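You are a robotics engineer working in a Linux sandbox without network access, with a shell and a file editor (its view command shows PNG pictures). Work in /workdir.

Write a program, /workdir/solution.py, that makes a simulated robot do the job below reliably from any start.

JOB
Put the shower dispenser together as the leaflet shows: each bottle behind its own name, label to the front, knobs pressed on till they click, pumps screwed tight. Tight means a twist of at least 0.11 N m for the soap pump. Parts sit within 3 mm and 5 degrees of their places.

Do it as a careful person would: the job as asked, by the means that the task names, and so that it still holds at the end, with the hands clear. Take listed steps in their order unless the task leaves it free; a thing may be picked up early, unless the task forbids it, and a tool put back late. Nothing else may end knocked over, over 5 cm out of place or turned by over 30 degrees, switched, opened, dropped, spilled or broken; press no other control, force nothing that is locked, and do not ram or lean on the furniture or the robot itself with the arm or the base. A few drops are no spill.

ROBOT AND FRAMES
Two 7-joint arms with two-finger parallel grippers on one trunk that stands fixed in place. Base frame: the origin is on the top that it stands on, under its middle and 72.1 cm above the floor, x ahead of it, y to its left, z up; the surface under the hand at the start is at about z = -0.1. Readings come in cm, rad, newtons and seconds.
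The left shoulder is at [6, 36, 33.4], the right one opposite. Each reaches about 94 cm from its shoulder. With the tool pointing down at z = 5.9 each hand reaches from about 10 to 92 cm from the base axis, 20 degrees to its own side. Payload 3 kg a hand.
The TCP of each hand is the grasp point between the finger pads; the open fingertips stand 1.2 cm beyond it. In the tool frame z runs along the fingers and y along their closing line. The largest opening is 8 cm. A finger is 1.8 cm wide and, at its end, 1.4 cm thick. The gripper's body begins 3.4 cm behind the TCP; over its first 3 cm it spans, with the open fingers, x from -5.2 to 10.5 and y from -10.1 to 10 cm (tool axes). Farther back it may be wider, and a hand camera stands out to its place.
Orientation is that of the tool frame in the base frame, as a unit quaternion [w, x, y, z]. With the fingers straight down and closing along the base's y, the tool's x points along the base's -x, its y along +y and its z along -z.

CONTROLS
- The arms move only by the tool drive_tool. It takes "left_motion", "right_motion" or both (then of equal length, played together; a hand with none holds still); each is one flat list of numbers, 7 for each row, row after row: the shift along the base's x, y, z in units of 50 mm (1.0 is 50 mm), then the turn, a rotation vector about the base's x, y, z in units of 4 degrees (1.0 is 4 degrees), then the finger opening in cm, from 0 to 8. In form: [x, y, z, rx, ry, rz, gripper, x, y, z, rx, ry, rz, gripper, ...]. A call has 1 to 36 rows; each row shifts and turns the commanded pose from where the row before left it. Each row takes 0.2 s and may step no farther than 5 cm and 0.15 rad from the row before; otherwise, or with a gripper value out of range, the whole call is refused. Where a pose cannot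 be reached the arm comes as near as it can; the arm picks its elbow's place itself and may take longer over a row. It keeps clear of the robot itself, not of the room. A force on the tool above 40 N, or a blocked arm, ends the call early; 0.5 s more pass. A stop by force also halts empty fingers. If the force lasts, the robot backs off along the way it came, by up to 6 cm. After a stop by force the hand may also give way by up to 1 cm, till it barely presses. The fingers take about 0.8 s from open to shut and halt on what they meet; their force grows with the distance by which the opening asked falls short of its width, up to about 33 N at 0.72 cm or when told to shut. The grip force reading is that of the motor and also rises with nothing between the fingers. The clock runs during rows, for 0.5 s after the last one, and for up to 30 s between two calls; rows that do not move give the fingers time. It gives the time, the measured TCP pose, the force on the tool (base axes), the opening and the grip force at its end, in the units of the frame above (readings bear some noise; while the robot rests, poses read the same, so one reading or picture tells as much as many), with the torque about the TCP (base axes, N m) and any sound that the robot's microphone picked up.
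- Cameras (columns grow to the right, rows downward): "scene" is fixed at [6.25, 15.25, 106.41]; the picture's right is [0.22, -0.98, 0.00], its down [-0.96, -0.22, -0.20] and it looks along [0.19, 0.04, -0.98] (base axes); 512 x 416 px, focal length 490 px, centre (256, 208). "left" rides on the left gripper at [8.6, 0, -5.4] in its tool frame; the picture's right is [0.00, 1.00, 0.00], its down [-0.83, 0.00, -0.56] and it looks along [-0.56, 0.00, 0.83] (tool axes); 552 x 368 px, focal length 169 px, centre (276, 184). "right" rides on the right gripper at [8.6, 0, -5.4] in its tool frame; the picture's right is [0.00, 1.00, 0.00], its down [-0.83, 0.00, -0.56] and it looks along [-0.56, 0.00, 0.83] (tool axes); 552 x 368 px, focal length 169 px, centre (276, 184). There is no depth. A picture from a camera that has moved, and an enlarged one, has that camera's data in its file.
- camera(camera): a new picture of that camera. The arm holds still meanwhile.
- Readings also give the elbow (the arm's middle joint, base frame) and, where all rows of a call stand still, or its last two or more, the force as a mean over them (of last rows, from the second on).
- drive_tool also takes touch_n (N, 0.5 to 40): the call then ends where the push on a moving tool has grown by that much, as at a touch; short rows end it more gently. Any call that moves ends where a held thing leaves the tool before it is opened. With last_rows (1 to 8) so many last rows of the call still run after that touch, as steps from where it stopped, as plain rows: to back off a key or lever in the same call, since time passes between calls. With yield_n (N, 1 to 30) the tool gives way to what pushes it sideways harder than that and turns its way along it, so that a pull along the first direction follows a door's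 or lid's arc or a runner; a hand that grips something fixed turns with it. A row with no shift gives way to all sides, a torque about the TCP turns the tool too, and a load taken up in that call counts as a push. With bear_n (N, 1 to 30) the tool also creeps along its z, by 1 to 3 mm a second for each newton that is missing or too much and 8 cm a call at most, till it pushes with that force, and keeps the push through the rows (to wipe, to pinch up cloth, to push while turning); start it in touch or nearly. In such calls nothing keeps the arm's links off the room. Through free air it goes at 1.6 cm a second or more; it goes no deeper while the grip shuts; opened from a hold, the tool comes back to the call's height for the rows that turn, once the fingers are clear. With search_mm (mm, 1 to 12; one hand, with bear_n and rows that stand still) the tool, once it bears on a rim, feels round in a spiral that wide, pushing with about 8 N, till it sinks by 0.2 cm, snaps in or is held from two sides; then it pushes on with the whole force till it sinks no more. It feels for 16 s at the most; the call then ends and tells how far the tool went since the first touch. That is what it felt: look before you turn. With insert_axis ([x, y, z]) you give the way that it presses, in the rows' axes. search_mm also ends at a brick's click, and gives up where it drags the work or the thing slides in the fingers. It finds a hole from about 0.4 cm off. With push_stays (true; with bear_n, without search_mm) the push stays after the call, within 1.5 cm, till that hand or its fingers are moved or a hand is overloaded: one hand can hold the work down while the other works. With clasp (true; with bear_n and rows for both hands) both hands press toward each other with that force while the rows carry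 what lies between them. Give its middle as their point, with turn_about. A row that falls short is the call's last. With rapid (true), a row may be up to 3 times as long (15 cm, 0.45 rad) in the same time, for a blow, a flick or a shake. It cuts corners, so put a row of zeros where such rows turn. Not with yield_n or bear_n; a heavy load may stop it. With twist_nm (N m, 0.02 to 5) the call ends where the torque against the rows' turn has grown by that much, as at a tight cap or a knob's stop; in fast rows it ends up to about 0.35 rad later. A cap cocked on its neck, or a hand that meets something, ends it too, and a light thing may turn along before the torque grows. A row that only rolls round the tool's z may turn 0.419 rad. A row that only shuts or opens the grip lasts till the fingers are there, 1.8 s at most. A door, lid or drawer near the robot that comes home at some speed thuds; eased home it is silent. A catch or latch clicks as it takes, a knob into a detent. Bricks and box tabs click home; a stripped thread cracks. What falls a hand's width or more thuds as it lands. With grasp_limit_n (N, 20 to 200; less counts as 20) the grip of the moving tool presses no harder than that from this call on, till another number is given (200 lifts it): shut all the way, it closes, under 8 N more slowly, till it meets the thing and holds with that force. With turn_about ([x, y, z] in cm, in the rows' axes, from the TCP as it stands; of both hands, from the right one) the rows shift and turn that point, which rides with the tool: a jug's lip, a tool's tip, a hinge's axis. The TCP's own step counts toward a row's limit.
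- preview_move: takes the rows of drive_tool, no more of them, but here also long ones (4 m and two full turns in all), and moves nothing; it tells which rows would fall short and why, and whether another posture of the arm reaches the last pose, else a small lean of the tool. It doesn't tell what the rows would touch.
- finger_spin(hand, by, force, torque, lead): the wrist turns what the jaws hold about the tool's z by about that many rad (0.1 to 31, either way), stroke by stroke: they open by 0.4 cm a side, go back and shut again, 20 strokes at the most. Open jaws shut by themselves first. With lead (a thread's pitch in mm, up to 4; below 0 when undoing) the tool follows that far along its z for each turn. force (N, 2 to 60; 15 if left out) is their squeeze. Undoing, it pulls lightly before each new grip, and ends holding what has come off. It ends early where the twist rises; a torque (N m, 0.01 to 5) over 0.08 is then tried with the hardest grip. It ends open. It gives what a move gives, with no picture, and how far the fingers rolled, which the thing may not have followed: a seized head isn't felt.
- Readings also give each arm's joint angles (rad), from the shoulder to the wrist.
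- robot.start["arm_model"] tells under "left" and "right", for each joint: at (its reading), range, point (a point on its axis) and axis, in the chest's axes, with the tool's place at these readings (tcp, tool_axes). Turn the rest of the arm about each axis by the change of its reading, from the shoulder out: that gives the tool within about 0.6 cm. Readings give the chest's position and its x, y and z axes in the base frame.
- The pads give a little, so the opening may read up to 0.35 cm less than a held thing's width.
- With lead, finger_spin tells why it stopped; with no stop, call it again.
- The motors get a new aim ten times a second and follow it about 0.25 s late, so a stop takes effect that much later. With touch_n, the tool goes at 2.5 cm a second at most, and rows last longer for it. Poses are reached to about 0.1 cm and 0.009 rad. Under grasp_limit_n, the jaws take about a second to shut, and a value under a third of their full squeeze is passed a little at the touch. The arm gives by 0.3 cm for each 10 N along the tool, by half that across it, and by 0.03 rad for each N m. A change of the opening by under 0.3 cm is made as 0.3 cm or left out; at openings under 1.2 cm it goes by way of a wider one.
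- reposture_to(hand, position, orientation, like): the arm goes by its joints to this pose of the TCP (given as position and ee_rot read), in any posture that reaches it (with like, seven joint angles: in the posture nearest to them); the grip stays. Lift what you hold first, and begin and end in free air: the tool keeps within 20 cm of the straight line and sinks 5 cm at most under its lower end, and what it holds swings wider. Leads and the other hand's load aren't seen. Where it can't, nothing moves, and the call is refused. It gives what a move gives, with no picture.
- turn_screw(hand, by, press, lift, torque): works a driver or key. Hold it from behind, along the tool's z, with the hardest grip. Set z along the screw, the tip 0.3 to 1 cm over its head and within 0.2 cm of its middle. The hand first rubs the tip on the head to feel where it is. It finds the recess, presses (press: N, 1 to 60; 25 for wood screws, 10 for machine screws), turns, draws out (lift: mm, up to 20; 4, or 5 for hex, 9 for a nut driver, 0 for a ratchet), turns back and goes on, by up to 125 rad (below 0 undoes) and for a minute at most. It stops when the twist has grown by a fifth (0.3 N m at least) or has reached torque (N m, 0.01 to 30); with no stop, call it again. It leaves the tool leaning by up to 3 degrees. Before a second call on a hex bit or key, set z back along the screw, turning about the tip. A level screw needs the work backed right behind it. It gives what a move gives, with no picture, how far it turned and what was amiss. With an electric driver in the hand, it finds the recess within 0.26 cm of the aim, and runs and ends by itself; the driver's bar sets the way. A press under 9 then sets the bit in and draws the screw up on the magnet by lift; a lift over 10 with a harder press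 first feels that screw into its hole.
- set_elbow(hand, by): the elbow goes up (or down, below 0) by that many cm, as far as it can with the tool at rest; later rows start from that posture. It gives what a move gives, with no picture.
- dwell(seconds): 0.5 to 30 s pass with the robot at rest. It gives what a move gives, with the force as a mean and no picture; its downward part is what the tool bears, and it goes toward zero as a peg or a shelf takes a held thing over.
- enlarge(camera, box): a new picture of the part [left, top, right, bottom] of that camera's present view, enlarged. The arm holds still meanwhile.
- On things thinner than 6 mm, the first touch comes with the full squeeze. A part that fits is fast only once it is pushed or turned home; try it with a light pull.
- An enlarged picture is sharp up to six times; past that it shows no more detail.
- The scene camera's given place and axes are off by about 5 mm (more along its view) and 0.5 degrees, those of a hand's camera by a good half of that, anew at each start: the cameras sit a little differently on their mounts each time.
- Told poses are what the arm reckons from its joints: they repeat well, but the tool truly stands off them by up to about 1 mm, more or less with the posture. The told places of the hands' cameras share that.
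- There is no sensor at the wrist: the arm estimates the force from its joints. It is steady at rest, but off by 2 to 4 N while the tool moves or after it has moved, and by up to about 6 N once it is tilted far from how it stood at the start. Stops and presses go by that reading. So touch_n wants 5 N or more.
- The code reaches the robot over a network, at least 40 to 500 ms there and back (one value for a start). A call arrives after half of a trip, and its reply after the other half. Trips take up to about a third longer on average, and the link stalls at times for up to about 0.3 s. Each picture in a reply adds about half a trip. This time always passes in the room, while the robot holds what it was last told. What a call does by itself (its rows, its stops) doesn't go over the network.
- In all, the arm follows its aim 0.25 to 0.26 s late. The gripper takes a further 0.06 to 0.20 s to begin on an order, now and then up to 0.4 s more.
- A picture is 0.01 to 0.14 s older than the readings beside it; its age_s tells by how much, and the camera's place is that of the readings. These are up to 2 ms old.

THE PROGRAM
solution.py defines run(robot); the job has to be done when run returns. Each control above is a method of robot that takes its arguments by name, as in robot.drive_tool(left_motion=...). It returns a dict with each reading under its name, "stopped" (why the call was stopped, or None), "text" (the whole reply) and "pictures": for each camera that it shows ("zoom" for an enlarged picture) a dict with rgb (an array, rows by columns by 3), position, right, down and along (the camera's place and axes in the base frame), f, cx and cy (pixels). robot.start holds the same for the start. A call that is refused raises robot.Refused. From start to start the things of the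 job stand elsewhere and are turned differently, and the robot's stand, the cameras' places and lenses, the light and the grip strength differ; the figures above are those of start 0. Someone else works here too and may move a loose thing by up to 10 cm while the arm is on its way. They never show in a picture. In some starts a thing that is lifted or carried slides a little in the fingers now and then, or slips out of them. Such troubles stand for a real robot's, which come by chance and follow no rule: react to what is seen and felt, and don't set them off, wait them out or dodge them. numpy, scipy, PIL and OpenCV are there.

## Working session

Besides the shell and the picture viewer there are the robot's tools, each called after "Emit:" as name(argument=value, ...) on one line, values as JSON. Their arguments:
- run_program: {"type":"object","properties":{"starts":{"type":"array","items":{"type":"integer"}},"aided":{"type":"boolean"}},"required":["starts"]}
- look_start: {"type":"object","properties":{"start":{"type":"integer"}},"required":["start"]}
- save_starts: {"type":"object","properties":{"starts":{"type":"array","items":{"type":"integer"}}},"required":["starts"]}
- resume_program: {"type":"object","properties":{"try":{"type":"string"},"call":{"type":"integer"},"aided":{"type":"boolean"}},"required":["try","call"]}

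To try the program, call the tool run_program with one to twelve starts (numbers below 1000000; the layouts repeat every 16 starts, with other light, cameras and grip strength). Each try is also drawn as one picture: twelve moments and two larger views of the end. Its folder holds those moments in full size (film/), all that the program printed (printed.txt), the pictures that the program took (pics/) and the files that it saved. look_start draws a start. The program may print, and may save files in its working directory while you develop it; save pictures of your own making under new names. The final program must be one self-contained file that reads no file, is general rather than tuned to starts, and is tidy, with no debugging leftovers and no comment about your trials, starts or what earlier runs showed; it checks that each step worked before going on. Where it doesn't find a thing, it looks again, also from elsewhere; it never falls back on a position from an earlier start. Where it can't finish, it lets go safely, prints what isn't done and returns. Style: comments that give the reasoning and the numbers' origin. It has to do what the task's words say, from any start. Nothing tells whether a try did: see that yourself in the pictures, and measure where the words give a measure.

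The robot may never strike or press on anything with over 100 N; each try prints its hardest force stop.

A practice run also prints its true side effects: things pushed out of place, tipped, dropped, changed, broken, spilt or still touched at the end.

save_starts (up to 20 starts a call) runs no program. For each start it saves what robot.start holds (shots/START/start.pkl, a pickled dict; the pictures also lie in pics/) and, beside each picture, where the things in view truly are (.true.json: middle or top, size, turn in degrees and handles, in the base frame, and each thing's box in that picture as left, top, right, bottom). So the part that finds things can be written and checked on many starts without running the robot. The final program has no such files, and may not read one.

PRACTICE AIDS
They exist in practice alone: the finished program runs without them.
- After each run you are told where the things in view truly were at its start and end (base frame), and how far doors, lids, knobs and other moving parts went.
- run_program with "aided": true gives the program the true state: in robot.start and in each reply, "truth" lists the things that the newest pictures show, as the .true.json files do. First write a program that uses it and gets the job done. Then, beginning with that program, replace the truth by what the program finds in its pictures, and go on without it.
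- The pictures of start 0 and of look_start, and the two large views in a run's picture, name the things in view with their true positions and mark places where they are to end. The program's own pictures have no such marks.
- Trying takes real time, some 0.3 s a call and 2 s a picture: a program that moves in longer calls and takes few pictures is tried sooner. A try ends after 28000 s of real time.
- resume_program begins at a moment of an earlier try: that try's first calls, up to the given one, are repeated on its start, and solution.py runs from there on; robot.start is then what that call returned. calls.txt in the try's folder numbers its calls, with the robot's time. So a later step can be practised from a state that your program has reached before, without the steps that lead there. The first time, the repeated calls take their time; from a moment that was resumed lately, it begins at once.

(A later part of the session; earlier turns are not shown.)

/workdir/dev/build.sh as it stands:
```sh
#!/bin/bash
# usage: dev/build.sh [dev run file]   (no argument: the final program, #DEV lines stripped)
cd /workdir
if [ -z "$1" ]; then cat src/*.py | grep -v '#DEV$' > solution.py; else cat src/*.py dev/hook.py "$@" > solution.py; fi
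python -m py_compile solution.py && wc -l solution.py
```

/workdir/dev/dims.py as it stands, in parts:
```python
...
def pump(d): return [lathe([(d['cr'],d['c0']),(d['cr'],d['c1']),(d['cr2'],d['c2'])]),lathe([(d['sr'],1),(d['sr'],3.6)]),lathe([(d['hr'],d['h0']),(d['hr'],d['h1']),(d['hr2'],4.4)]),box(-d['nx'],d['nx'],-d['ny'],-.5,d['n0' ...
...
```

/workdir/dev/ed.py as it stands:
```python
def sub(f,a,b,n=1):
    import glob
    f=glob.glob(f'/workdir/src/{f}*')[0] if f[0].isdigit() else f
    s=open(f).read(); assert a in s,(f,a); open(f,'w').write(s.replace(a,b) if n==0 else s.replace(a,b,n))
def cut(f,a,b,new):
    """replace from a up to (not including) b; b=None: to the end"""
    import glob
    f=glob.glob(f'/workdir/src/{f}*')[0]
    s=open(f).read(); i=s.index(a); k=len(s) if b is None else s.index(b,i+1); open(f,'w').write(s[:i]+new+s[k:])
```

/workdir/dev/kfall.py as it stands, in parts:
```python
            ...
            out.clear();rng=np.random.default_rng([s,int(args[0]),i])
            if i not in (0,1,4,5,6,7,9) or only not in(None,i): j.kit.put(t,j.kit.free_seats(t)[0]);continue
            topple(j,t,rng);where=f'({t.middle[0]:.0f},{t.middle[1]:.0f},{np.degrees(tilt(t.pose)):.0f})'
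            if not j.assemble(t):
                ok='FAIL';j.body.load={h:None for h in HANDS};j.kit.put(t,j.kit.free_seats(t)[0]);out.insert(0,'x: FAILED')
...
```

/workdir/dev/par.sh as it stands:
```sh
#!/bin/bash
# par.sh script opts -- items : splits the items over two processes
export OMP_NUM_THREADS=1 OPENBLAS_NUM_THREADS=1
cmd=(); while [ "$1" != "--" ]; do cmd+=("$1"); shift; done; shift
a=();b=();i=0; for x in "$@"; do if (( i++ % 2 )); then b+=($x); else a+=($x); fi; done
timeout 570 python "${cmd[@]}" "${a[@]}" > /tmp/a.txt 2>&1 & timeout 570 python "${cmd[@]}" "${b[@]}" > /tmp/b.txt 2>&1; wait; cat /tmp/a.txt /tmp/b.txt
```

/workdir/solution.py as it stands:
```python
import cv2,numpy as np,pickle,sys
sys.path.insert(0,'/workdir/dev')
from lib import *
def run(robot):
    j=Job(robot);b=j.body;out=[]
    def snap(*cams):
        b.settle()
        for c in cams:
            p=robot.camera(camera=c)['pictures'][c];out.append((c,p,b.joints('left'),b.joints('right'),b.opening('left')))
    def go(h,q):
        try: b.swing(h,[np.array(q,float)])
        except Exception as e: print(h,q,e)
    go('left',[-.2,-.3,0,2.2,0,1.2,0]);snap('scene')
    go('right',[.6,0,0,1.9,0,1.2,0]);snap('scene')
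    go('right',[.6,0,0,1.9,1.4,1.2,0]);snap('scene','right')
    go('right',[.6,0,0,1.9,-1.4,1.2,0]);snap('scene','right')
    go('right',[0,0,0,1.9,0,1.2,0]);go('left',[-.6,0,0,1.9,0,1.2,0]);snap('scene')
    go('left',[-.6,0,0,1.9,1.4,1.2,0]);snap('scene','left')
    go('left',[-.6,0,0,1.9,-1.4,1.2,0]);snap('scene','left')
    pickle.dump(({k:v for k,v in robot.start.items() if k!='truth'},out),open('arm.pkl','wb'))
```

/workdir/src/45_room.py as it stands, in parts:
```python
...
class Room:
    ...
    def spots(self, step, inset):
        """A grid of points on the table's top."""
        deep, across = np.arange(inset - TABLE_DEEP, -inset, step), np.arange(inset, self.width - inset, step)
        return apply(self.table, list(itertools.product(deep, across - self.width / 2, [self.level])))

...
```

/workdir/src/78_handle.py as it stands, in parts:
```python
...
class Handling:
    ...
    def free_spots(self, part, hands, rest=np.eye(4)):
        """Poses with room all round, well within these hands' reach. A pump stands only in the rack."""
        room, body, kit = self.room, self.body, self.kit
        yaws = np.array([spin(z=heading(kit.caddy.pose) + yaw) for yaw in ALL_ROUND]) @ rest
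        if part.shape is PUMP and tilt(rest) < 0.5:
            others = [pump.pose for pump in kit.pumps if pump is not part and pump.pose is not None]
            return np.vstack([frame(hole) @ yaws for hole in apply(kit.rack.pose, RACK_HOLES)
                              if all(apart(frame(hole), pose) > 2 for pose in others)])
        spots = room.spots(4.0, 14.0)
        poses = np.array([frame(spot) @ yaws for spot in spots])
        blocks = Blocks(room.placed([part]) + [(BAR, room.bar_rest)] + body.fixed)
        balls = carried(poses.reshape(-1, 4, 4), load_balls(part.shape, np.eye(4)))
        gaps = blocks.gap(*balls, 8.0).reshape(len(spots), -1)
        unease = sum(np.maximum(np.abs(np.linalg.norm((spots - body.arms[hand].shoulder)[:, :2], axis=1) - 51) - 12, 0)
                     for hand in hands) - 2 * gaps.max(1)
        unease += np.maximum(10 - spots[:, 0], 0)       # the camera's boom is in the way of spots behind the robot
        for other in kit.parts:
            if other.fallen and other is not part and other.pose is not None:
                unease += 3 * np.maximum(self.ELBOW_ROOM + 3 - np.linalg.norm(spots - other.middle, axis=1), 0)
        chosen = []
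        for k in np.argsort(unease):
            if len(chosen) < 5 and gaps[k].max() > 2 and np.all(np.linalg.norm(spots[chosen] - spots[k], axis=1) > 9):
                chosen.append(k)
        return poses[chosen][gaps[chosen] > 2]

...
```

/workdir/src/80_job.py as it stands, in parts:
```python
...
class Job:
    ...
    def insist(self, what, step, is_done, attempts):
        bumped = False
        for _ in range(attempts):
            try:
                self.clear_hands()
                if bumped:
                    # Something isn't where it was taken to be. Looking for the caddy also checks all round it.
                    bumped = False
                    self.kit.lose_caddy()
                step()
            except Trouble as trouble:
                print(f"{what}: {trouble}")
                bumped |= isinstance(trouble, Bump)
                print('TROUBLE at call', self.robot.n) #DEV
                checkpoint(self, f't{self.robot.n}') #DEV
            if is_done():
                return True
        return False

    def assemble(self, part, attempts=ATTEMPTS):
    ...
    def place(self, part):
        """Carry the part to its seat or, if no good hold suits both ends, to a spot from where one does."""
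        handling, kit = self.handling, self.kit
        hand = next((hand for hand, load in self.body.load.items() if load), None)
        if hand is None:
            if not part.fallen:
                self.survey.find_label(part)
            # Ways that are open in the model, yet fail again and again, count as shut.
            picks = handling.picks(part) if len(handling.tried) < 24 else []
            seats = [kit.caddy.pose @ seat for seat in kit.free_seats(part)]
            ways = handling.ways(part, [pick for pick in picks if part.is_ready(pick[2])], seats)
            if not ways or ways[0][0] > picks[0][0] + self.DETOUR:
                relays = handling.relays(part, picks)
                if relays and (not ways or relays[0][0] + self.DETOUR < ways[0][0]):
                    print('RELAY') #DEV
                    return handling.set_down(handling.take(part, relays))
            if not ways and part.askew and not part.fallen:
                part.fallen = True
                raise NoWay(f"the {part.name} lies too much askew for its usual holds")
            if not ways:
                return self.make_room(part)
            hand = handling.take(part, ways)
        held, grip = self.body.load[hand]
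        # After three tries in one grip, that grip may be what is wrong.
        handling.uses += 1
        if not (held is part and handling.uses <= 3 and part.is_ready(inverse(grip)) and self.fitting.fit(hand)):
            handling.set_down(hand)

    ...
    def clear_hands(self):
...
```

```bash
cd /workdir/dev; ./par.sh kfall.py 1 -- 0 2 3 4 6 14 2>&1 | cut -c1-200
```

```text
0 FAIL [317 calls 78 swings 114s] 
   0 di(16,-2,180) r16. s57 r1.5
   1 bo(26,65,90) l2.6
   4 ba(40,53,90) !FAILED l4.5 n s34 !d can get at the locking bar !d can get at the locking bar !d can get at the locking bar !d can get at the locking bar !d can get at the locking bar !d can get at
   5 kn(24,6,90) l1.3
   6 kn(39,-2,180) !FAILED !d can get at the second knob !d can get at the second knob !d can get at the second knob !d can get at the second knob !d can get at the second knob !d can get at the secon
   7 pu(44,5,90) l19. r20. r21. s90 r18. s90 l24. s0 r0.4
   9 pu(39,-3,90) r14. s90 r3.5 s0 r0.2
3 FAIL [501 calls 146 swings 234s] 
   0 di(19,-49,180) r10. s57 l1.5
   1 bo(12,-15,90) l2.4
   4 ba(41,8,90) r4.5 s34 l1.4
   5 kn(33,-47,180) r16. s120 r1.1
   6 kn(41,-56,90) !FAILED !d can get at the second knob !d can get at the second knob !d can get at the second knob !d can get at the second knob !d can get at the second knob !d can get at the secon
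   7 pu(31,-44,90) !FAILED r14. s90 l17. s90 r25. s90 l33. s90 r41. s90 r48. s90 l57. s90 l64. s90 r73. s90 l80. s90 r89. s90 r96. s90 !nd can get at the first pump r104 s90 r112 n s90 r120 s90 r128 s
   9 pu(49,-58,90) !FAILED !nd can get at the third pump !nd can get at the third pump !nd can get at the third pump !nd can get at the third pump !nd can get at the third pump !nd can get at the thir
6 FAIL [381 calls 121 swings 153s] 
   0 di(29,-48,180) r21. n n n s180 l15. s57 l1.5
   1 bo(23,13,90) r13. s90 l1.3 s0 l0.3
   4 ba(36,20,90) l4.8 s34 r0.2
   5 kn(36,-36,90) !FAILED !nd can get at the first knob !nd can get at the first knob !nd can get at the first knob !nd can get at the first knob !nd can get at the first knob !nd can get at the firs
   6 kn(39,-44,90) !FAILED !d can get at the second knob !d can get at the second knob !d can get at the second knob !d can get at the second knob !d can get at the second knob !d can get at the secon
   7 pu(36,-32,90) r26. r27. r26. r27. !e first pump is out of reach r26. r27. r26. s90 l17. s0 r0.8
   9 pu(32,-50,90) r12. s90 r3.7 s0 r1.0
2 FAIL [582 calls 165 swings 223s] 
   0 di(26,-33,90) l7.2 s34 l0.7
   1 bo(26,5,90) l2.6
   4 ba(39,10,90) r4.8 s34 l3.2
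   5 kn(35,-45,90) r4.3
   6 kn(42,-48,90) !FAILED !d can get at the second knob !d can get at the second knob !d can get at the second knob !d can get at the second knob !d can get at the second knob !d can get at the secon
   7 pu(41,-43,90) !FAILED r15. s90 r17. s90 l25. s90 r33. s90 r40. s90 r48. s90 r56. n s90 r64. s90 l72. s90 l80. s90 l88. s90 l97. s90 !nd can get at the first pump l104 s90 r113 s90 r120 s90 l129 s
   9 pu(61,-56,90) r13. n n s90 r5.3 s0 r0.4
4 FAIL [271 calls 84 swings 119s] 
   0 di(19,-41,90) r6.9 s34 l0.6
   1 bo(34,10,90) r0.6 s0 l0.2
   4 ba(42,10,90) l4.2 s34 r0.3
   5 kn(25,-26,90) l4.6
   6 kn(26,-47,90) r8.0
   7 pu(36,-39,90) l15. s90 l18. s0 r1.0
   9 pu(46,-46,90) !FAILED !nd can get at the third pump !nd can get at the third pump !nd can get at the third pump !nd can get at the third pump !nd can get at the third pump !nd can get at the thir
```

```bash
cd /workdir; cat dev/slips.sh; for r in 027 028 031 034 035 039 041 042 043 044; do cat runs/${r}_start*/printed.txt 2>/dev/null; done | grep "slipped out\|has slid" | sed 's/^[^:]*: //' | sort | uniq -c; for r in 027 028 031 034 035 039 041 042 043 044; do ls -d runs/${r}_start*; done | wc -l; grep -c "slipped out\|has slid" runs/0{27,28,31,34,35,39,41,42,43,44}_start*/printed.txt | grep -v ":0" | tr '\n' ' '
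```

```text
#!/bin/bash
for f in "$@"; do grep -A2 "left the tool" $f/trace.txt | grep -v "^--" | sed -e 's/ F \[.*stopped/ stopped/' -e 's/: the held thing.*heard/ heard/' -e 's/: the held thing.*//' | grep "stopped\|TRUTH" | cut -c1-190 | sed "s|^|${f#runs/} |"; done
      6 the body wash bottle has slid in the fingers, so its way is planned anew
      5 the body wash bottle slipped out of the fingers
      6 the conditioner bottle slipped out of the fingers
     16 the drip dish has slid in the fingers, so its way is planned anew
     23 the drip dish slipped out of the fingers
      4 the first knob has slid in the fingers, so its way is planned anew
      2 the first knob slipped out of the fingers
      1 the first pump has slid in the fingers, so its way is planned anew
      1 the locking bar has slid in the fingers, so its way is planned anew
      1 the locking bar slipped out of the fingers
      1 the second knob slipped out of the fingers
      3 the second pump has slid in the fingers, so its way is planned anew
      9 the shampoo bottle slipped out of the fingers
96
runs/027_start10/printed.txt:1 runs/027_start5/printed.txt:2 runs/027_start9/printed.txt:1 runs/028_start10/printed.txt:2 runs/028_start6/printed.txt:2 runs/028_start7/printed.txt:1 runs/031_start10/printed.txt:1 runs/031_start4/printed.txt:1 runs/031_start7/printed.txt:3 runs/035_start18/printed.txt:1 runs/035_start23/printed.txt:3 runs/035_start38/printed.txt:1 runs/035_start39/printed.txt:1 runs/035_start41/printed.txt:2 runs/035_start42/printed.txt:5 runs/039_start103/printed.txt:3 runs/039_start104/printed.txt:1 runs/039_start105/printed.txt:1 runs/039_start108/printed.txt:1 runs/039_start111/printed.txt:2 runs/041_start112/printed.txt:3 runs/041_start116/printed.txt:1 runs/041_start117/printed.txt:4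 runs/041_start124/printed.txt:2 runs/042_start1000/printed.txt:1 runs/042_start1003/printed.txt:1 runs/042_start1005/printed.txt:2 runs/042_start1007/printed.txt:1 runs/042_start1009/printed.txt:3 runs/043_start1003/printed.txt:3 runs/043_start1005/printed.txt:2 runs/043_start1009/printed.txt:2 runs/044_start1010/printed.txt:1 runs/044_start1012/printed.txt:2 runs/044_start1014/printed.txt:1 runs/044_start1015/printed.txt:1 runs/044_start1016/printed.txt:2 runs/044_start1022/printed.txt:11 
```

```bash
cd /workdir/dev && python - <<'EOF'
from ed import *
sub('80','''        for _ in range(attempts):
            try:
                self.clear_hands()''','''        for _ in range(attempts):
            if is_done():
                break
            try:
                self.clear_hands()''')
sub('80','''            if is_done():
                return True
        return False
''','''        return is_done()
''')
sub('80','''        if hand is None:
            if not part.fallen:''','''        if hand is None:
            # A hand that is to stand a pump up needs the rack to itself, so the other pumps go first.
            in_rack = [pump for pump in kit.pumps if pump.seat is None and not pump.fallen]
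            if part.shape is PUMP and part.fallen and in_rack:
                return self.assemble(in_rack[0], 3)
            if not part.fallen:''')
EOF
sed -i "s/if i not in (0,1,4,5,6,7,9) or only not in(None,i): j.kit.put(t,j.kit.free_seats(t)\[0\]);continue/if t.done: continue\n            if i not in (0,1,4,5,6,7,9) or only not in(None,i): j.kit.put(t,j.kit.free_seats(t)[0]);continue/; s/j.assemble(t):/j.assemble(t,10):/" kfall.py; ./par.sh kfall.py -o 7 1 -- 2 3 5 8 10 14 2>&1 | cut -c1-200;  python kfall.py -v -o 4 1 0 2>&1 | cut -c1-200 | head -12
```

```text
2 OK [189 calls 23 swings 15s] 
   7 pu(41,-43,90) r0.1 r0.2 r15. s90 r4.3 s0 r0.3
5 OK [204 calls 30 swings 15s] 
   7 pu(27,-43,90) r1.5 r1.8 r15. s90 r5.1 s0 r2.1
10 OK [190 calls 26 swings 16s] 
   7 pu(47,-51,90) r1.0 r0.6 r12. n s90 r3.2 s0 r0.6
3 OK [185 calls 21 swings 17s] 
   7 pu(31,-44,90) r0.1 r0.5 r13. s90 r3.4 s0 r0.8
8 FAIL [98 calls 7 swings 9s] 
   7 pu(40,-41,90) !FAILED r0.2 r0.2 !nd can get at the first pump !nd can get at the first pump !nd can get at the first pump !nd can get at the first pump !nd can get at the first pump !nd can get a
14 OK [195 calls 22 swings 13s] 
   7 pu(37,-39,90) r0.4 r1.3 r15. s90 r4.6 s0 r1.8
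RELAY
take locking bar left 4.43 [8.20 1.50 0.40 yaw 128.4 tilt 90.0] [-1.51   0.66   0.566  2.284  0.403  0.944  0.542]
   legs 2 drift [-0.009  0.003  0.008  0.001 -0.007 -0.002  0.005]
   width 0.8000000000000003
   legs 2 drift [-0.001  0.001  0.001  0.    -0.001 -0.     0.001] [ 0.512  0.727  0.658  1.821  0.247  1.618 -1.328]
   station [14.13 -4.47 5.88 yaw -72.0 tilt 34.4]
   lowered [-0.29 -0.00 -0.41 yaw -0.0 tilt 0.0] [0. 0. 0.] False
take locking bar left 3.02 [1.50 0.00 1.33 yaw 180.0 tilt 171.4] [ 1.157  0.464  0.167  2.48  -0.19   0.36   0.238]
   no way no clear way for the left arm
take locking bar left 3.2 [1.50 0.00 1.33 yaw -0.0 tilt 171.4] [ 0.828  0.518  0.432  2.456 -0.55   0.417 -2.646]
   no way no clear way for the left arm
take locking bar left 3.81 [5.30 0.00 1.33 yaw -0.0 tilt 171.4] [ 1.35   0.51   0.007  2.359  0.027  0.422 -3.067]
```

```bash
cd /workdir/dev && python - <<'EOF'
from ed import *
sub('78','''        unease += np.maximum(10 - spots[:, 0], 0)       # the camera's boom is in the way of spots behind the robot
''','''        # The camera's boom is in the way of spots close to it or behind it.
        unease += np.maximum(10 - spots[:, 0], 0) + 2 * np.maximum(26 - np.hypot(*spots[:, :2].T), 0)
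''')
EOF
./par.sh kfall.py -o 4 1 -- 0 1 5 9 7 11 2>&1 | cut -c1-160 | paste - -; ./par.sh kfall.py -o 0 2 -- 0 1 2 3 4 5 6 7 8 9 10 11 12 13 14 15 2>&1 | cut -c1-160 | paste - -
```

```text
0 OK [42 calls 12 swings 19s] 	   4 ba(40,53,90) l5.1 s34 r3.2
5 OK [46 calls 12 swings 23s] 	   4 ba(32,3,90) r7.5 s34 l2.2
7 OK [40 calls 10 swings 22s] 	   4 ba(26,10,90) l4.6 s34 l0.8
1 OK [44 calls 14 swings 21s] 	   4 ba(43,48,90) l4.6 n s45 r1.3
9 OK [66 calls 20 swings 30s] 	   4 ba(4,14,90) r23. n s90 r8.3 s34 r1.6
11 OK [43 calls 12 swings 25s] 	   4 ba(39,8,90) r4.9 s34 l0.7
0 OK [69 calls 21 swings 37s] 	   0 di(16,9,180) r18. s180 r11. s45 r1.2
2 OK [44 calls 11 swings 18s] 	   0 di(30,-30,90) r4.9 s34 l1.1
4 OK [56 calls 21 swings 15s] 	   0 di(15,-51,180) r11. s57 l1.4
6 OK [50 calls 15 swings 14s] 	   0 di(23,-43,90) l11. s45 l1.4
8 OK [67 calls 21 swings 27s] 	   0 di(22,-33,180) r7.8 s57 l2.4 s0 l0.7
10 OK [46 calls 13 swings 15s] 	   0 di(21,-48,90) r4.7 n s34 l0.6
12 OK [45 calls 12 swings 18s] 	   0 di(20,-33,180) l10. s57 l0.7
14 OK [70 calls 24 swings 20s] 	   0 di(25,-51,180) r7.7 s57 l9.0 s0 l0.8
1 OK [51 calls 18 swings 26s] 	   0 di(23,10,180) l8.9 s57 r0.7
3 OK [52 calls 17 swings 14s] 	   0 di(15,-50,180) r9.8 s57 l1.5
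5 OK [55 calls 22 swings 23s] 	   0 di(25,-53,180) r10. n s57 l4.5
7 OK [61 calls 26 swings 13s] 	   0 di(16,-48,180) r15. s57 l2.0
9 OK [55 calls 19 swings 16s] 	   0 di(33,-45,180) r11. s57 l1.1
11 OK [49 calls 15 swings 23s] 	   0 di(20,-26,90) r7.3 s34 l0.6
13 OK [65 calls 19 swings 24s] 	   0 di(12,-50,90) r4.7 s34 l4.0 s0 l0.6
15 OK [49 calls 16 swings 14s] 	   0 di(24,-36,180) r9.7 s57 l1.5
```

```bash
cd /workdir/dev && ./par.sh kfall.py -o 1 2 -- 0 1 2 3 4 5 6 7 8 9 10 11 12 13 14 15 2>&1 | cut -c1-160 | paste - -
```

```text
0 OK [23 calls 8 swings 1s] 	   1 bo(22,50,90) l2.0
2 OK [54 calls 13 swings 27s] 	   1 bo(27,6,90) r9.4 s90 r1.1 s0 r0.2
4 OK [42 calls 14 swings 19s] 	   1 bo(36,7,90) r0.9 s0 l0.1
6 OK [40 calls 12 swings 13s] 	   1 bo(13,16,90) r3.4 s0 l0.1
8 OK [62 calls 19 swings 26s] 	   1 bo(16,4,90) r7.5 s90 l1.8 s0 l0.3
10 OK [24 calls 9 swings 11s] 	   1 bo(16,0,90) r4.3
12 OK [41 calls 13 swings 14s] 	   1 bo(15,6,90) r2.0 s0 l0.1
14 OK [44 calls 16 swings 11s] 	   1 bo(12,14,90) r7.7 s0 l0.1
1 OK [60 calls 19 swings 27s] 	   1 bo(17,59,90) l8.4 n s90 l2.1 s0 r0.2
3 OK [52 calls 22 swings 20s] 	   1 bo(10,-12,90) l3.4 s0 r0.9
5 OK [54 calls 13 swings 20s] 	   1 bo(15,0,90) l14. s90 l0.8 s0 l0.3
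7 OK [42 calls 14 swings 19s] 	   1 bo(18,-1,90) r1.0 s0 l0.2
9 OK [75 calls 29 swings 21s] 	   1 bo(3,12,90) r13. n l17. l17. s90 r4.6 s0 l0.2
11 OK [61 calls 17 swings 30s] 	   1 bo(15,-6,90) r8.4 s90 r2.4 s0 l0.1
13 OK [43 calls 15 swings 19s] 	   1 bo(27,7,90) r0.6 s0 l0.2
15 OK [54 calls 13 swings 22s] 	   1 bo(17,-5,90) r6.6 s90 r0.7 s0 r0.2
```

```bash
cd /workdir; sed -i 's/^DROPS=.*/DROPS={0:.9,1:.6,2:.5,3:.5,4:.3,5:.2,6:.2,7:.15,8:.1,9:.1}/' dev/r6.py; dev/build.sh dev/r6.py; cat dev/tr.sh dev/chk.sh
```

```text
3018 solution.py
#!/bin/bash
# troubles of runs, compact
for f in "$@"; do echo "== $f"; grep -E "^(INDUCED|[a-z ]+(dish|bottle|bar|knob|pump|round|down): |Stopped|A knob|examined|Not done)" $f/log.txt | sed -e 's/^[a-z ]*: the //' -e 's/; the commanded.*//' -e 's/, so its way.*//' -e 's/the force on the tool//' | grep -v "slipped out" | cut -c1-110 | uniq -c | sed 's/^ *1 //;s/^ *//' | tr '\n' ';' | cut -c1-${W:-1500}; echo; done
#!/bin/bash
# contact summary of runs
for r in "$@"; do echo "$r: leant $(grep -c 'leant on' $r/trace.txt) max $(grep -o 'up to [0-9]* N' $r/trace.txt | sort -k3 -n | tail -1) $(grep -o 'hardest press[^|]*' $r/trace.txt | tail -1 | cut -d: -f2) refused $(grep -c REFUSED $r/trace.txt) posture $(grep -c POSTURE $r/log.txt) felt $(grep -c FELT $r/log.txt) beside $(grep -c BESIDE $r/log.txt) heard $(grep -o 'heard: [a-z ,]*' $r/trace.txt | sort | uniq -c | tr -s ' \n' ' ' | sed 's/heard: //g') $(grep cpu $r/log.txt | cut -c1-7)"; done
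```

Emit:
run_program(starts=[208,209,210,211,212,213,217,218], aided=true)

```text
start 208: the program ran to its end; ended at 1974 s after 1479 calls; force stops 0; side effects: none; picture: runs/047_start208/film.png
truly, at the start (base frame, cm): dispenser caddy middle [39.4, 28.3, 5.1], turned -102.0 degrees; drip dish middle [16.3, 7.1, -0.2], turned -77.0 degrees; shampoo bottle middle [28.1, 55.7, 5.0], turned -43.0 degrees; conditioner bottle middle [14.3, 57.1, 5.0], turned -129.0 degrees; body wash bottle middle [28.8, 44.9, 5.0], turned -89.0 degrees; locking bar middle [37.1, 56.2, 0.4], turned -84.0 degrees; lock knob middle [23.1, 6.1, 0.1], turned -102.0 degrees; lock knob middle [36.1, -1.5, 0.1], turned -98.0 degrees; soap pump middle [41.9, 6.4, 6.3], turned -84.0 degrees; soap pump middle [42.6, -0.5, 6.3], turned -84.0 degrees; soap pump middle [43.3, -7.5, 6.3], turned -84.0 degrees; leaflet middle [59.0, 33.9, 12.3], turned -85.0 degrees
truly, at the end (base frame, cm): dispenser caddy middle [39.4, 28.3, 5.1], turned -102.0 degrees; drip dish middle [36.7, 29.0, 0.6], turned -102.0 degrees; shampoo bottle middle [45.6, 34.5, 6.8], turned -103.0 degrees; conditioner bottle middle [14.3, 57.1, 5.0], turned -129.0 degrees; body wash bottle middle [28.8, 44.9, 5.0], turned -89.0 degrees; locking bar middle [37.1, 56.2, 0.4], turned -84.0 degrees; lock knob middle [23.1, 6.1, 0.1], turned -102.0 degrees; lock knob middle [36.1, -1.5, 0.1], turned -98.0 degrees; soap pump middle [41.9, 6.4, 6.3], turned -84.0 degrees; soap pump middle [42.6, -0.5, 6.3], turned -84.0 degrees; soap pump middle [43.3, -7.5, 6.3], turned -84.0 degrees
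Not done: shampoo bottle, conditioner bottle, body wash bott

start 209: the program ran to its end; ended at 1359 s after 748 calls; force stops 0; side effects: none; picture: runs/047_start209/film.png
truly, at the start (base frame, cm): dispenser caddy middle [37.7, 24.5, 5.0], turned -68.0 degrees; drip dish middle [22.1, 9.9, -0.2], turned -81.0 degrees; shampoo bottle middle [20.1, 53.1, 5.0], turned -82.0 degrees; conditioner bottle middle [27.5, 64.0, 5.0], turned -132.0 degrees; body wash bottle middle [29.6, 42.9, 5.0], turned -104.0 degrees; locking bar middle [38.9, 53.1, 0.3], turned -91.0 degrees; lock knob middle [34.8, 7.3, 0.0], turned -99.0 degrees; lock knob middle [29.6, 5.3, 0.0], turned -114.0 degrees; soap pump middle [38.3, 3.1, 6.3], turned -91.0 degrees; soap pump middle [38.2, -3.9, 6.3], turned -91.0 degrees; soap pump middle [38.1, -10.9, 6.3], turned -91.0 degrees; leaflet middle [59.4, 28.4, 12.3], turned -89.0 degrees
truly, at the end (base frame, cm): dispenser caddy middle [37.7, 24.5, 5.0], turned -68.0 degrees; drip dish middle [35.0, 23.4, 0.6], turned -68.0 degrees; shampoo bottle middle [37.3, 31.6, 5.8], turned -70.0 degrees; conditioner bottle middle [39.8, 25.3, 5.8], turned -70.0 degrees; body wash bottle middle [42.3, 19.0, 5.8], turned -70.0 degrees; locking bar middle [39.8, 25.3, 9.3], turned 112.0 degrees; lock knob middle [35.8, 35.3, 10.7], turned -77.0 degrees; lock knob middle [43.8, 15.3, 10.7], turned -153.0 degrees; soap pump middle [41.4, 18.6, 7.8], turned -68.0 degrees; soap pump middle [38.9, 24.9, 7.8], turned -69.0 degrees; soap pump middle [36.4, 31.3, 7.8], turned -69.0 degrees; leaflet middle [59.4, 28.4, 12.3], turned -89.0 degrees
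The dispenser is put together.

start 210: the program ran to its end; ended at 3030 s after 2184 calls; force stops 0; side effects: none; picture: runs/047_start210/film.png
truly, at the start (base frame, cm): dispenser caddy middle [40.7, -19.9, 5.4], turned -82.0 degrees; drip dish middle [29.3, -40.5, 0.1], turned -75.0 degrees; shampoo bottle middle [23.4, 5.8, 5.3], turned -66.0 degrees; conditioner bottle middle [26.1, 17.1, 5.3], turned -66.0 degrees; body wash bottle middle [15.9, -12.8, 5.3], turned -105.0 degrees; locking bar middle [39.6, 8.2, 0.7], turned -84.0 degrees; lock knob middle [38.3, -38.4, 0.4], turned -95.0 degrees; lock knob middle [39.3, -51.8, 0.4], turned -117.0 degrees; soap pump middle [44.9, -41.6, 6.6], turned -84.0 degrees; soap pump middle [45.7, -48.5, 6.6], turned -84.0 degrees; soap pump middle [46.4, -55.5, 6.6], turned -84.0 degrees; leaflet middle [59.2, -25.0, 12.6], turned -84.0 degrees
truly, at the end (base frame, cm): dispenser caddy middle [40.7, -19.9, 5.4], turned -82.0 degrees; drip dish middle [37.9, -20.3, 0.9], turned 99.0 degrees; shampoo bottle middle [41.9, -12.6, 6.2], turned -82.0 degrees; conditioner bottle middle [42.7, -18.3, 7.9], turned -82.0 degrees; body wash bottle middle [15.9, -12.8, 5.3], turned -105.0 degrees; locking bar middle [39.6, 8.2, 0.7], turned -84.0 degrees; lock knob middle [38.3, -38.4, 0.4], turned -95.0 degrees; lock knob middle [39.3, -51.8, 0.4], turned -117.0 degrees; soap pump middle [44.9, -41.6, 6.6], turned -84.0 degrees; soap pump middle [45.7, -48.5, 6.6], turned -84.0 degrees; soap pump middle [46.4, -55.5, 6.6], turned -84.0 degrees; leaflet middle [59.2, -25.0, 12.6], turned -84.0 degrees
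Not done: conditioner bottle, body wash bottle, locking bar,

start 211: the program ran to its end; ended at 1155 s after 797 calls; force stops 0; side effects: none; picture: runs/047_start211/film.png
truly, at the start (base frame, cm): dispenser caddy middle [39.1, -25.3, 5.0], turned -94.0 degrees; drip dish middle [23.6, -50.3, -0.2], turned -57.0 degrees; shampoo bottle middle [16.3, -5.7, 5.0], turned -69.0 degrees; conditioner bottle middle [30.5, 14.1, 5.0], turned -106.0 degrees; body wash bottle middle [29.0, -2.4, 5.0], turned -113.0 degrees; locking bar middle [41.3, 6.2, 0.3], turned -87.0 degrees; lock knob middle [33.4, -46.5, 0.0], turned -102.0 degrees; lock knob middle [34.2, -55.7, 0.0], turned -62.0 degrees; soap pump middle [42.8, -44.4, 6.3], turned -89.0 degrees; soap pump middle [42.9, -51.4, 6.3], turned -89.0 degrees; soap pump middle [43.1, -58.4, 6.3], turned -89.0 degrees; leaflet middle [63.2, -15.7, 12.3], turned -80.0 degrees
truly, at the end (base frame, cm): dispenser caddy middle [39.1, -25.3, 5.0], turned -94.0 degrees; drip dish middle [36.4, -25.2, 0.6], turned 86.0 degrees; shampoo bottle middle [41.9, -18.8, 5.8], turned -94.0 degrees; conditioner bottle middle [41.4, -25.5, 5.8], turned -94.0 degrees; body wash bottle middle [41.0, -32.3, 5.8], turned -94.0 degrees; locking bar middle [41.4, -25.5, 9.3], turned -94.0 degrees; lock knob middle [42.1, -14.7, 10.7], turned -16.0 degrees; lock knob middle [39.4, -56.9, 0.0], turned 170.0 degrees; soap pump middle [42.8, -44.4, 6.3], turned -89.0 degrees; soap pump middle [42.9, -51.4, 6.3], turned -89.0 degrees; soap pump middle [43.1, -58.4, 6.3], turned -89.0 degrees
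Not done: second knob, first pump, second pump, third pump

start 212: the program ran to its end; ended at 585 s after 388 calls; force stops 0; side effects: none; picture: runs/047_start212/film.png
truly, at the start (base frame, cm): dispenser caddy middle [39.7, -20.9, 6.0], turned -63.0 degrees; drip dish middle [21.3, -45.5, 0.7], turned -73.0 degrees; shampoo bottle middle [31.1, 10.2, 5.9], turned -77.0 degrees; conditioner bottle middle [19.7, 11.1, 5.9], turned -118.0 degrees; body wash bottle middle [22.7, -3.3, 5.9], turned -79.0 degrees; locking bar middle [44.3, 10.0, 1.3], turned -96.0 degrees; lock knob middle [23.1, -30.2, 1.0], turned -125.0 degrees; lock knob middle [29.9, -47.1, 1.0], turned -107.0 degrees; soap pump middle [39.5, -40.5, 7.2], turned -95.0 degrees; soap pump middle [38.8, -47.5, 7.2], turned -95.0 degrees; soap pump middle [38.2, -54.5, 7.2], turned -95.0 degrees; leaflet middle [63.5, -32.3, 13.3], turned -95.0 degrees
truly, at the end (base frame, cm): dispenser caddy middle [39.7, -20.9, 6.0], turned -63.0 degrees; drip dish middle [52.2, -27.6, 0.7], turned -95.0 degrees; shampoo bottle middle [31.1, 10.2, 5.9], turned -77.0 degrees; conditioner bottle middle [19.7, 11.1, 5.9], turned -118.0 degrees; body wash bottle middle [22.7, -3.3, 5.9], turned -79.0 degrees; locking bar middle [44.3, 10.0, 1.3], turned -96.0 degrees; lock knob middle [23.1, -30.2, 1.0], turned -125.0 degrees; lock knob middle [29.9, -47.1, 1.0], turned -107.0 degrees; soap pump middle [39.5, -40.5, 7.2], turned -95.0 degrees; soap pump middle [38.8, -47.5, 7.2], turned -95.0 degrees; soap pump middle [38.2, -54.5, 7.2], turned -95.0 degrees; leaflet middle [63.6, -32.3, 13.3], turned -95.0 degrees
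Not done: drip dish, shampoo bottle, conditioner bottle, bod

start 213: the program ran to its end; ended at 1256 s after 671 calls; force stops 0; side effects: none; picture: runs/047_start213/film.png
truly, at the start (base frame, cm): dispenser caddy middle [29.7, -21.5, 6.0], turned -74.0 degrees; drip dish middle [20.1, -53.7, 0.7], turned -96.0 degrees; shampoo bottle middle [14.5, -3.4, 5.9], turned -66.0 degrees; conditioner bottle middle [20.9, 10.4, 5.9], turned -86.0 degrees; body wash bottle middle [15.5, -12.6, 5.9], turned -84.0 degrees; locking bar middle [37.3, 5.4, 1.3], turned -93.0 degrees; lock knob middle [31.0, -39.0, 1.0], turned -97.0 degrees; soap pump middle [34.7, -44.5, 7.2], turned -93.0 degrees; soap pump middle [34.3, -51.5, 7.2], turned -93.0 degrees; soap pump middle [34.0, -58.5, 7.2], turned -93.0 degrees; leaflet middle [52.8, -14.6, 13.2], turned -92.0 degrees
truly, at the end (base frame, cm): dispenser caddy middle [29.7, -21.5, 6.0], turned -74.0 degrees; drip dish middle [27.1, -22.3, 1.5], turned 106.0 degrees; shampoo bottle middle [30.0, -14.3, 6.7], turned -75.0 degrees; conditioner bottle middle [31.9, -20.9, 6.7], turned -75.0 degrees; body wash bottle middle [33.8, -27.4, 6.7], turned -75.0 degrees; locking bar middle [31.9, -20.9, 10.2], turned 106.0 degrees; lock knob middle [28.9, -10.5, 11.6], turned 101.0 degrees; lock knob middle [34.9, -31.2, 11.6], turned -71.0 degrees; soap pump middle [30.9, -21.1, 8.7], turned -74.0 degrees; soap pump middle [29.0, -14.6, 8.7], turned -74.0 degrees; soap pump middle [32.8, -27.7, 8.7], turned -74.0 degrees; leaflet middle [52.8, -14.6, 13.2], turned -92.0 degrees
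The dispenser is put together.

start 217: the program ran to its end; ended at 1648 s after 882 calls; force stops 0; side effects: none; picture: runs/047_start217/film.png
truly, at the start (base frame, cm): dispenser caddy middle [26.9, -14.1, 5.6], turned -53.0 degrees; drip dish middle [33.3, -41.6, 0.4], turned -73.0 degrees; shampoo bottle middle [6.1, 9.6, 5.6], turned -8.0 degrees; conditioner bottle middle [-3.8, 19.7, 5.6], turned -77.0 degrees; body wash bottle middle [5.6, -10.1, 5.6], turned -34.0 degrees; locking bar middle [12.8, 15.5, 0.9], turned -42.0 degrees; lock knob middle [42.9, -26.8, 0.6], turned -42.0 degrees; lock knob middle [43.8, -34.7, 0.6], turned -44.0 degrees; soap pump middle [46.3, -21.3, 6.9], turned -47.0 degrees; soap pump middle [51.0, -26.5, 6.9], turned -47.0 degrees; soap pump middle [55.8, -31.6, 6.9], turned -47.0 degrees; leaflet middle [44.0, 5.2, 12.9], turned -50.0 degrees
truly, at the end (base frame, cm): dispenser caddy middle [26.9, -14.1, 5.6], turned -53.0 degrees; drip dish middle [24.6, -15.8, 1.2], turned 127.0 degrees; shampoo bottle middle [24.6, -7.3, 6.4], turned -54.0 degrees; conditioner bottle middle [28.7, -12.7, 6.4], turned -54.0 degrees; body wash bottle middle [32.8, -18.1, 6.4], turned -54.0 degrees; locking bar middle [28.6, -12.7, 9.8], turned -53.0 degrees; lock knob middle [35.2, -21.3, 11.3], turned 22.0 degrees; lock knob middle [22.1, -4.1, 11.3], turned -12.0 degrees; soap pump middle [32.0, -18.7, 8.4], turned -53.0 degrees; soap pump middle [27.9, -13.3, 8.4], turned -53.0 degrees; soap pump middle [23.8, -7.9, 8.4], turned -54.0 degrees; leaflet middle [44.0, 5.2, 12.9], turned -50.0 degrees
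The dispenser is put together.

start 218: the program ran to its end; ended at 1884 s after 1014 calls; force stops 0; side effects: none; picture: runs/047_start218/film.png
truly, at the start (base frame, cm): dispenser caddy middle [39.2, -21.3, 5.3], turned -67.0 degrees; drip dish middle [17.7, -44.0, 0.1], turned -101.0 degrees; shampoo bottle middle [19.3, 9.8, 5.3], turned -54.0 degrees; conditioner bottle middle [34.0, 10.6, 5.3], turned -116.0 degrees; body wash bottle middle [22.4, -10.3, 5.3], turned -109.0 degrees; locking bar middle [42.4, 10.1, 0.6], turned -95.0 degrees; lock knob middle [32.0, -37.0, 0.3], turned -69.0 degrees; lock knob middle [28.5, -45.1, 0.3], turned -115.0 degrees; soap pump middle [37.3, -40.4, 6.6], turned -96.0 degrees; soap pump middle [36.6, -47.3, 6.6], turned -96.0 degrees; soap pump middle [35.9, -54.3, 6.6], turned -96.0 degrees; leaflet middle [61.9, -19.2, 12.6], turned -96.0 degrees
truly, at the end (base frame, cm): dispenser caddy middle [39.2, -21.3, 5.3], turned -67.0 degrees; drip dish middle [36.6, -22.3, 0.9], turned 113.0 degrees; shampoo bottle middle [38.5, -14.2, 6.1], turned -68.0 degrees; conditioner bottle middle [41.3, -20.4, 6.1], turned -68.0 degrees; body wash bottle middle [44.0, -26.6, 6.1], turned -68.0 degrees; locking bar middle [41.2, -20.4, 9.6], turned -67.0 degrees; lock knob middle [37.0, -10.5, 11.0], turned -43.0 degrees; lock knob middle [45.6, -30.3, 11.0], turned -125.0 degrees; soap pump middle [37.6, -14.6, 8.1], turned -67.0 degrees; soap pump middle [40.3, -20.8, 8.1], turned -67.0 degrees; soap pump middle [43.0, -27.0, 8.1], turned -67.0 degrees; leaflet middle [61.9, -19.2, 12.6], turned -96.0 degrees
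The dispenser is put together.
```

```bash
cd /workdir; W=900 dev/tr.sh runs/047_start*; dev/chk.sh runs/047_start*; for s in 208 210; do grep "TRUTH.*bottle" runs/047_start$s/trace.txt | tail -3; done
```

```text
== runs/047_start208
drip dish is not where it was;examined drip dish 0.69 [16.25 7.13 0.99 yaw 103.5 tilt 179.8];INDUCED drip dish call 84;examined drip dish 0.73 [23.61 15.75 -0.39 yaw -174.6 tilt 2.8];INDUCED shampoo bottle call 187;examined shampoo bottle 0.53 [41.86 34.79 8.80 yaw -88.7 tilt 166.5];fingers met something on their way round the shampoo bottle;examined shampoo bottle 0.48 [41.54 35.43 8.12 yaw 77.7 tilt 156.1];shampoo bottle is not where it was;examined shampoo bottle 0.49 [41.65 35.41 8.09 yaw -102.4 tilt 162.4];shampoo bottle is not where it was;examined shampoo bottle 0.41 [41.44 35.45 8.30 yaw -102.7 tilt 151.6];shampoo bottle is nowhere to be seen;examined shampoo bottle 0.4 [41.47 35.46 8.29 yaw -102.7 tilt 151.8];shampoo bottle is nowhere to be seen;examined shampoo bottle 0.37 [41.38 35.44 8.34 yaw -102.7 tilt 148.8];shampoo bottle is nowhere to be seen;examined shampoo bottle 0.44

== runs/047_start209
drip dish is not where it was;examined drip dish 0.69 [19.36 17.71 -0.93 yaw 98.7 tilt 0.4];examined drip dish 0.76 [18.49 12.05 0.90 yaw 83.9 tilt 178.9];INDUCED drip dish call 130;INDUCED conditioner bottle call 256;examined conditioner bottle 0.72 [27.55 63.79 -0.91 yaw 47.4 tilt 0.3];examined locking bar 0.65 [25.16 18.56 -0.81 yaw 120.8 tilt 0.3];

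== runs/047_start210
examined third pump 0.3 [45.89 -41.43 8.79 yaw -83.2 tilt 0.3];examined third pump 0.02 [73.26 -15.07 0.76 yaw 97.7 tilt 101.6];examined third pump 0.21 [59.57 -21.32 1.15 yaw -159.3 tilt 105.9];third pump is nowhere to be seen;INDUCED drip dish call 221;INDUCED shampoo bottle call 306;examined shampoo bottle 0.66 [26.57 7.43 2.01 yaw -29.4 tilt 89.0];INDUCED conditioner bottle call 421;examined conditioner bottle 0.33 [42.94 -20.25 2.36 yaw -80.8 tilt 19.4];conditioner bottle is nowhere to be seen;examined conditioner bottle 0.4 [42.93 -20.25 2.35 yaw -80.7 tilt 19.4];conditioner bottle is nowhere to be seen;examined conditioner bottle 0.34 [42.48 -17.24 10.91 yaw -80.5 tilt 160.4];conditioner bottle is nowhere to be seen;examined conditioner bottle 0.35 [42.94 -20.23 2.38 yaw 9.2 tilt 19.4];conditioner bottle is nowhere to be seen;examined conditioner bottle 0.42 [42.94 -20.27 2.37 yaw

== runs/047_start211
drip dish is not where it was;examined drip dish 0.66 [18.35 -52.19 0.61 yaw -56.5 tilt 179.7];INDUCED drip dish call 108;examined drip dish 0.7 [26.65 -48.94 0.72 yaw 134.2 tilt 178.5];INDUCED conditioner bottle call 230;examined conditioner bottle 0.77 [25.95 17.72 1.62 yaw 168.4 tilt 89.8];second knob is not where it was;examined second knob 0.78 [39.30 -56.94 -0.92 yaw -0.0 tilt 1.6];second knob: no hand can get at the second knob;examined second knob 0.77 [39.32 -56.93 -0.92 yaw 66.4 tilt 2.0];second knob: no hand can get at the second knob;examined second knob 0.78 [39.32 -56.94 -0.93 yaw -0.5 tilt 2.1];second knob: no hand can get at the second knob;examined second knob 0.77 [39.31 -56.94 -0.94 yaw 169.1 tilt 1.9];second knob: no hand can get at the second knob;examined second knob 0.78 [39.31 -56.94 -0.93 yaw -123.2 tilt 1.9];second knob: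 no hand can get at the second knob;examin

== runs/047_start212
INDUCED drip dish call 60;examined drip dish 0.7 [52.25 -27.61 1.87 yaw 85.2 tilt 179.6];drip dish: no hand can get at the drip dish;examined drip dish 0.7 [52.27 -27.61 1.76 yaw 85.2 tilt 179.5];drip dish: no hand can get at the drip dish;examined drip dish 0.7 [52.27 -27.61 1.74 yaw -94.8 tilt 179.4];drip dish: no hand can get at the drip dish;examined drip dish 0.7 [52.28 -27.61 1.73 yaw -94.8 tilt 179.3];drip dish: no hand can get at the drip dish;examined drip dish 0.7 [52.27 -27.60 1.74 yaw -94.8 tilt 179.4];drip dish: no hand can get at the drip dish;examined drip dish 0.7 [52.27 -27.61 1.73 yaw -94.8 tilt 179.4];drip dish: no hand can get at the drip dish;examined drip dish 0.7 [52.26 -27.61 1.74 yaw 85.2 tilt 179.5];drip dish: no hand can get at the drip dish;examined drip dish 0.7 [52.26 -27.62 1.75 yaw 85.2 tilt 179.5];drip dish: no hand can get at the drip dish;examined drip 

== runs/047_start213
INDUCED drip dish call 66;examined drip dish 0.71 [49.74 23.02 0.04 yaw -14.1 tilt 0.1];INDUCED second knob call 371;examined second knob 0.0 [6.74 -1.95 1.47 yaw 101.1 tilt 108.2];

== runs/047_start217
drip dish is not where it was;examined drip dish 0.72 [38.21 -45.16 -0.35 yaw 107.1 tilt 1.5];INDUCED conditioner bottle call 187;examined conditioner bottle 0.76 [-7.98 21.17 -0.46 yaw 17.1 tilt 0.3];examined conditioner bottle 0.77 [-7.82 22.06 -0.47 yaw 19.1 tilt 0.2];INDUCED body wash bottle call 357;examined body wash bottle 0.48 [33.49 -17.86 8.71 yaw 37.9 tilt 169.1];body wash bottle: no hand can get at the body wash bottle;examined body wash bottle 0.77 [35.09 -16.54 5.67 yaw -141.7 tilt 80.0];fingers met something on their way round the body wash bottle;examined body wash bottle 0.74 [35.14 -16.46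 5.66 yaw -141.6 tilt 80.3];INDUCED second pump call 716;examined second pump 0.7 [51.76 -25.84 9.10 yaw -49.1 tilt 0.2];

== runs/047_start218
INDUCED drip dish call 57;examined drip dish 0.74 [38.12 -71.65 1.11 yaw 63.9 tilt 179.7];INDUCED shampoo bottle call 150;INDUCED conditioner bottle call 328;examined conditioner bottle 0.78 [35.94 -25.94 4.31 yaw 24.7 tilt 104.4];examined conditioner bottle 0.81 [62.00 21.13 1.95 yaw 132.3 tilt 90.1];INDUCED body wash bottle call 491;

runs/047_start208: leant 0 max   refused 2 posture 1 felt 0 beside 0 heard  2 thud  cpu 208
runs/047_start209: leant 0 max   refused 3 posture 0 felt 0 beside 0 heard  2 snap 1 thud 2 thud  cpu 100
runs/047_start210: leant 0 max   refused 0 posture 5 felt 0 beside 0 heard  2 thud  cpu 238
runs/047_start211: leant 0 max   refused 0 posture 0 felt 0 beside 0 heard  1 snap  cpu 175
runs/047_start212: leant 0 max   refused 0 posture 1 felt 0 beside 0 heard  1 thud  cpu 127
runs/047_start213: leant 0 max   refused 1 posture 0 felt 0 beside 2 heard  2 snap 1 thud  cpu 76.
runs/047_start217: leant 0 max   refused 1 posture 1 felt 0 beside 0 heard  2 snap 1 thud, thud  cpu 182
runs/047_start218: leant 0 max   refused 4 posture 2 felt 1 beside 0 heard  2 snap 4 thud  cpu 128
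   TRUTH shampoo bottle [43.0, 34.5, 28.3] -102.0 0
   TRUTH shampoo bottle [45.7, 34.8, 6.7] -89.0 84
   TRUTH shampoo bottle [45.6, 34.5, 6.8] -103.0 73
   TRUTH conditioner bottle [28.6, 15.6, 23.4] -68.0 3
   TRUTH conditioner bottle [43.1, -19.6, 28.6] -81.0 0
   TRUTH conditioner bottle [42.7, -18.3, 7.9] -82.0 19
```

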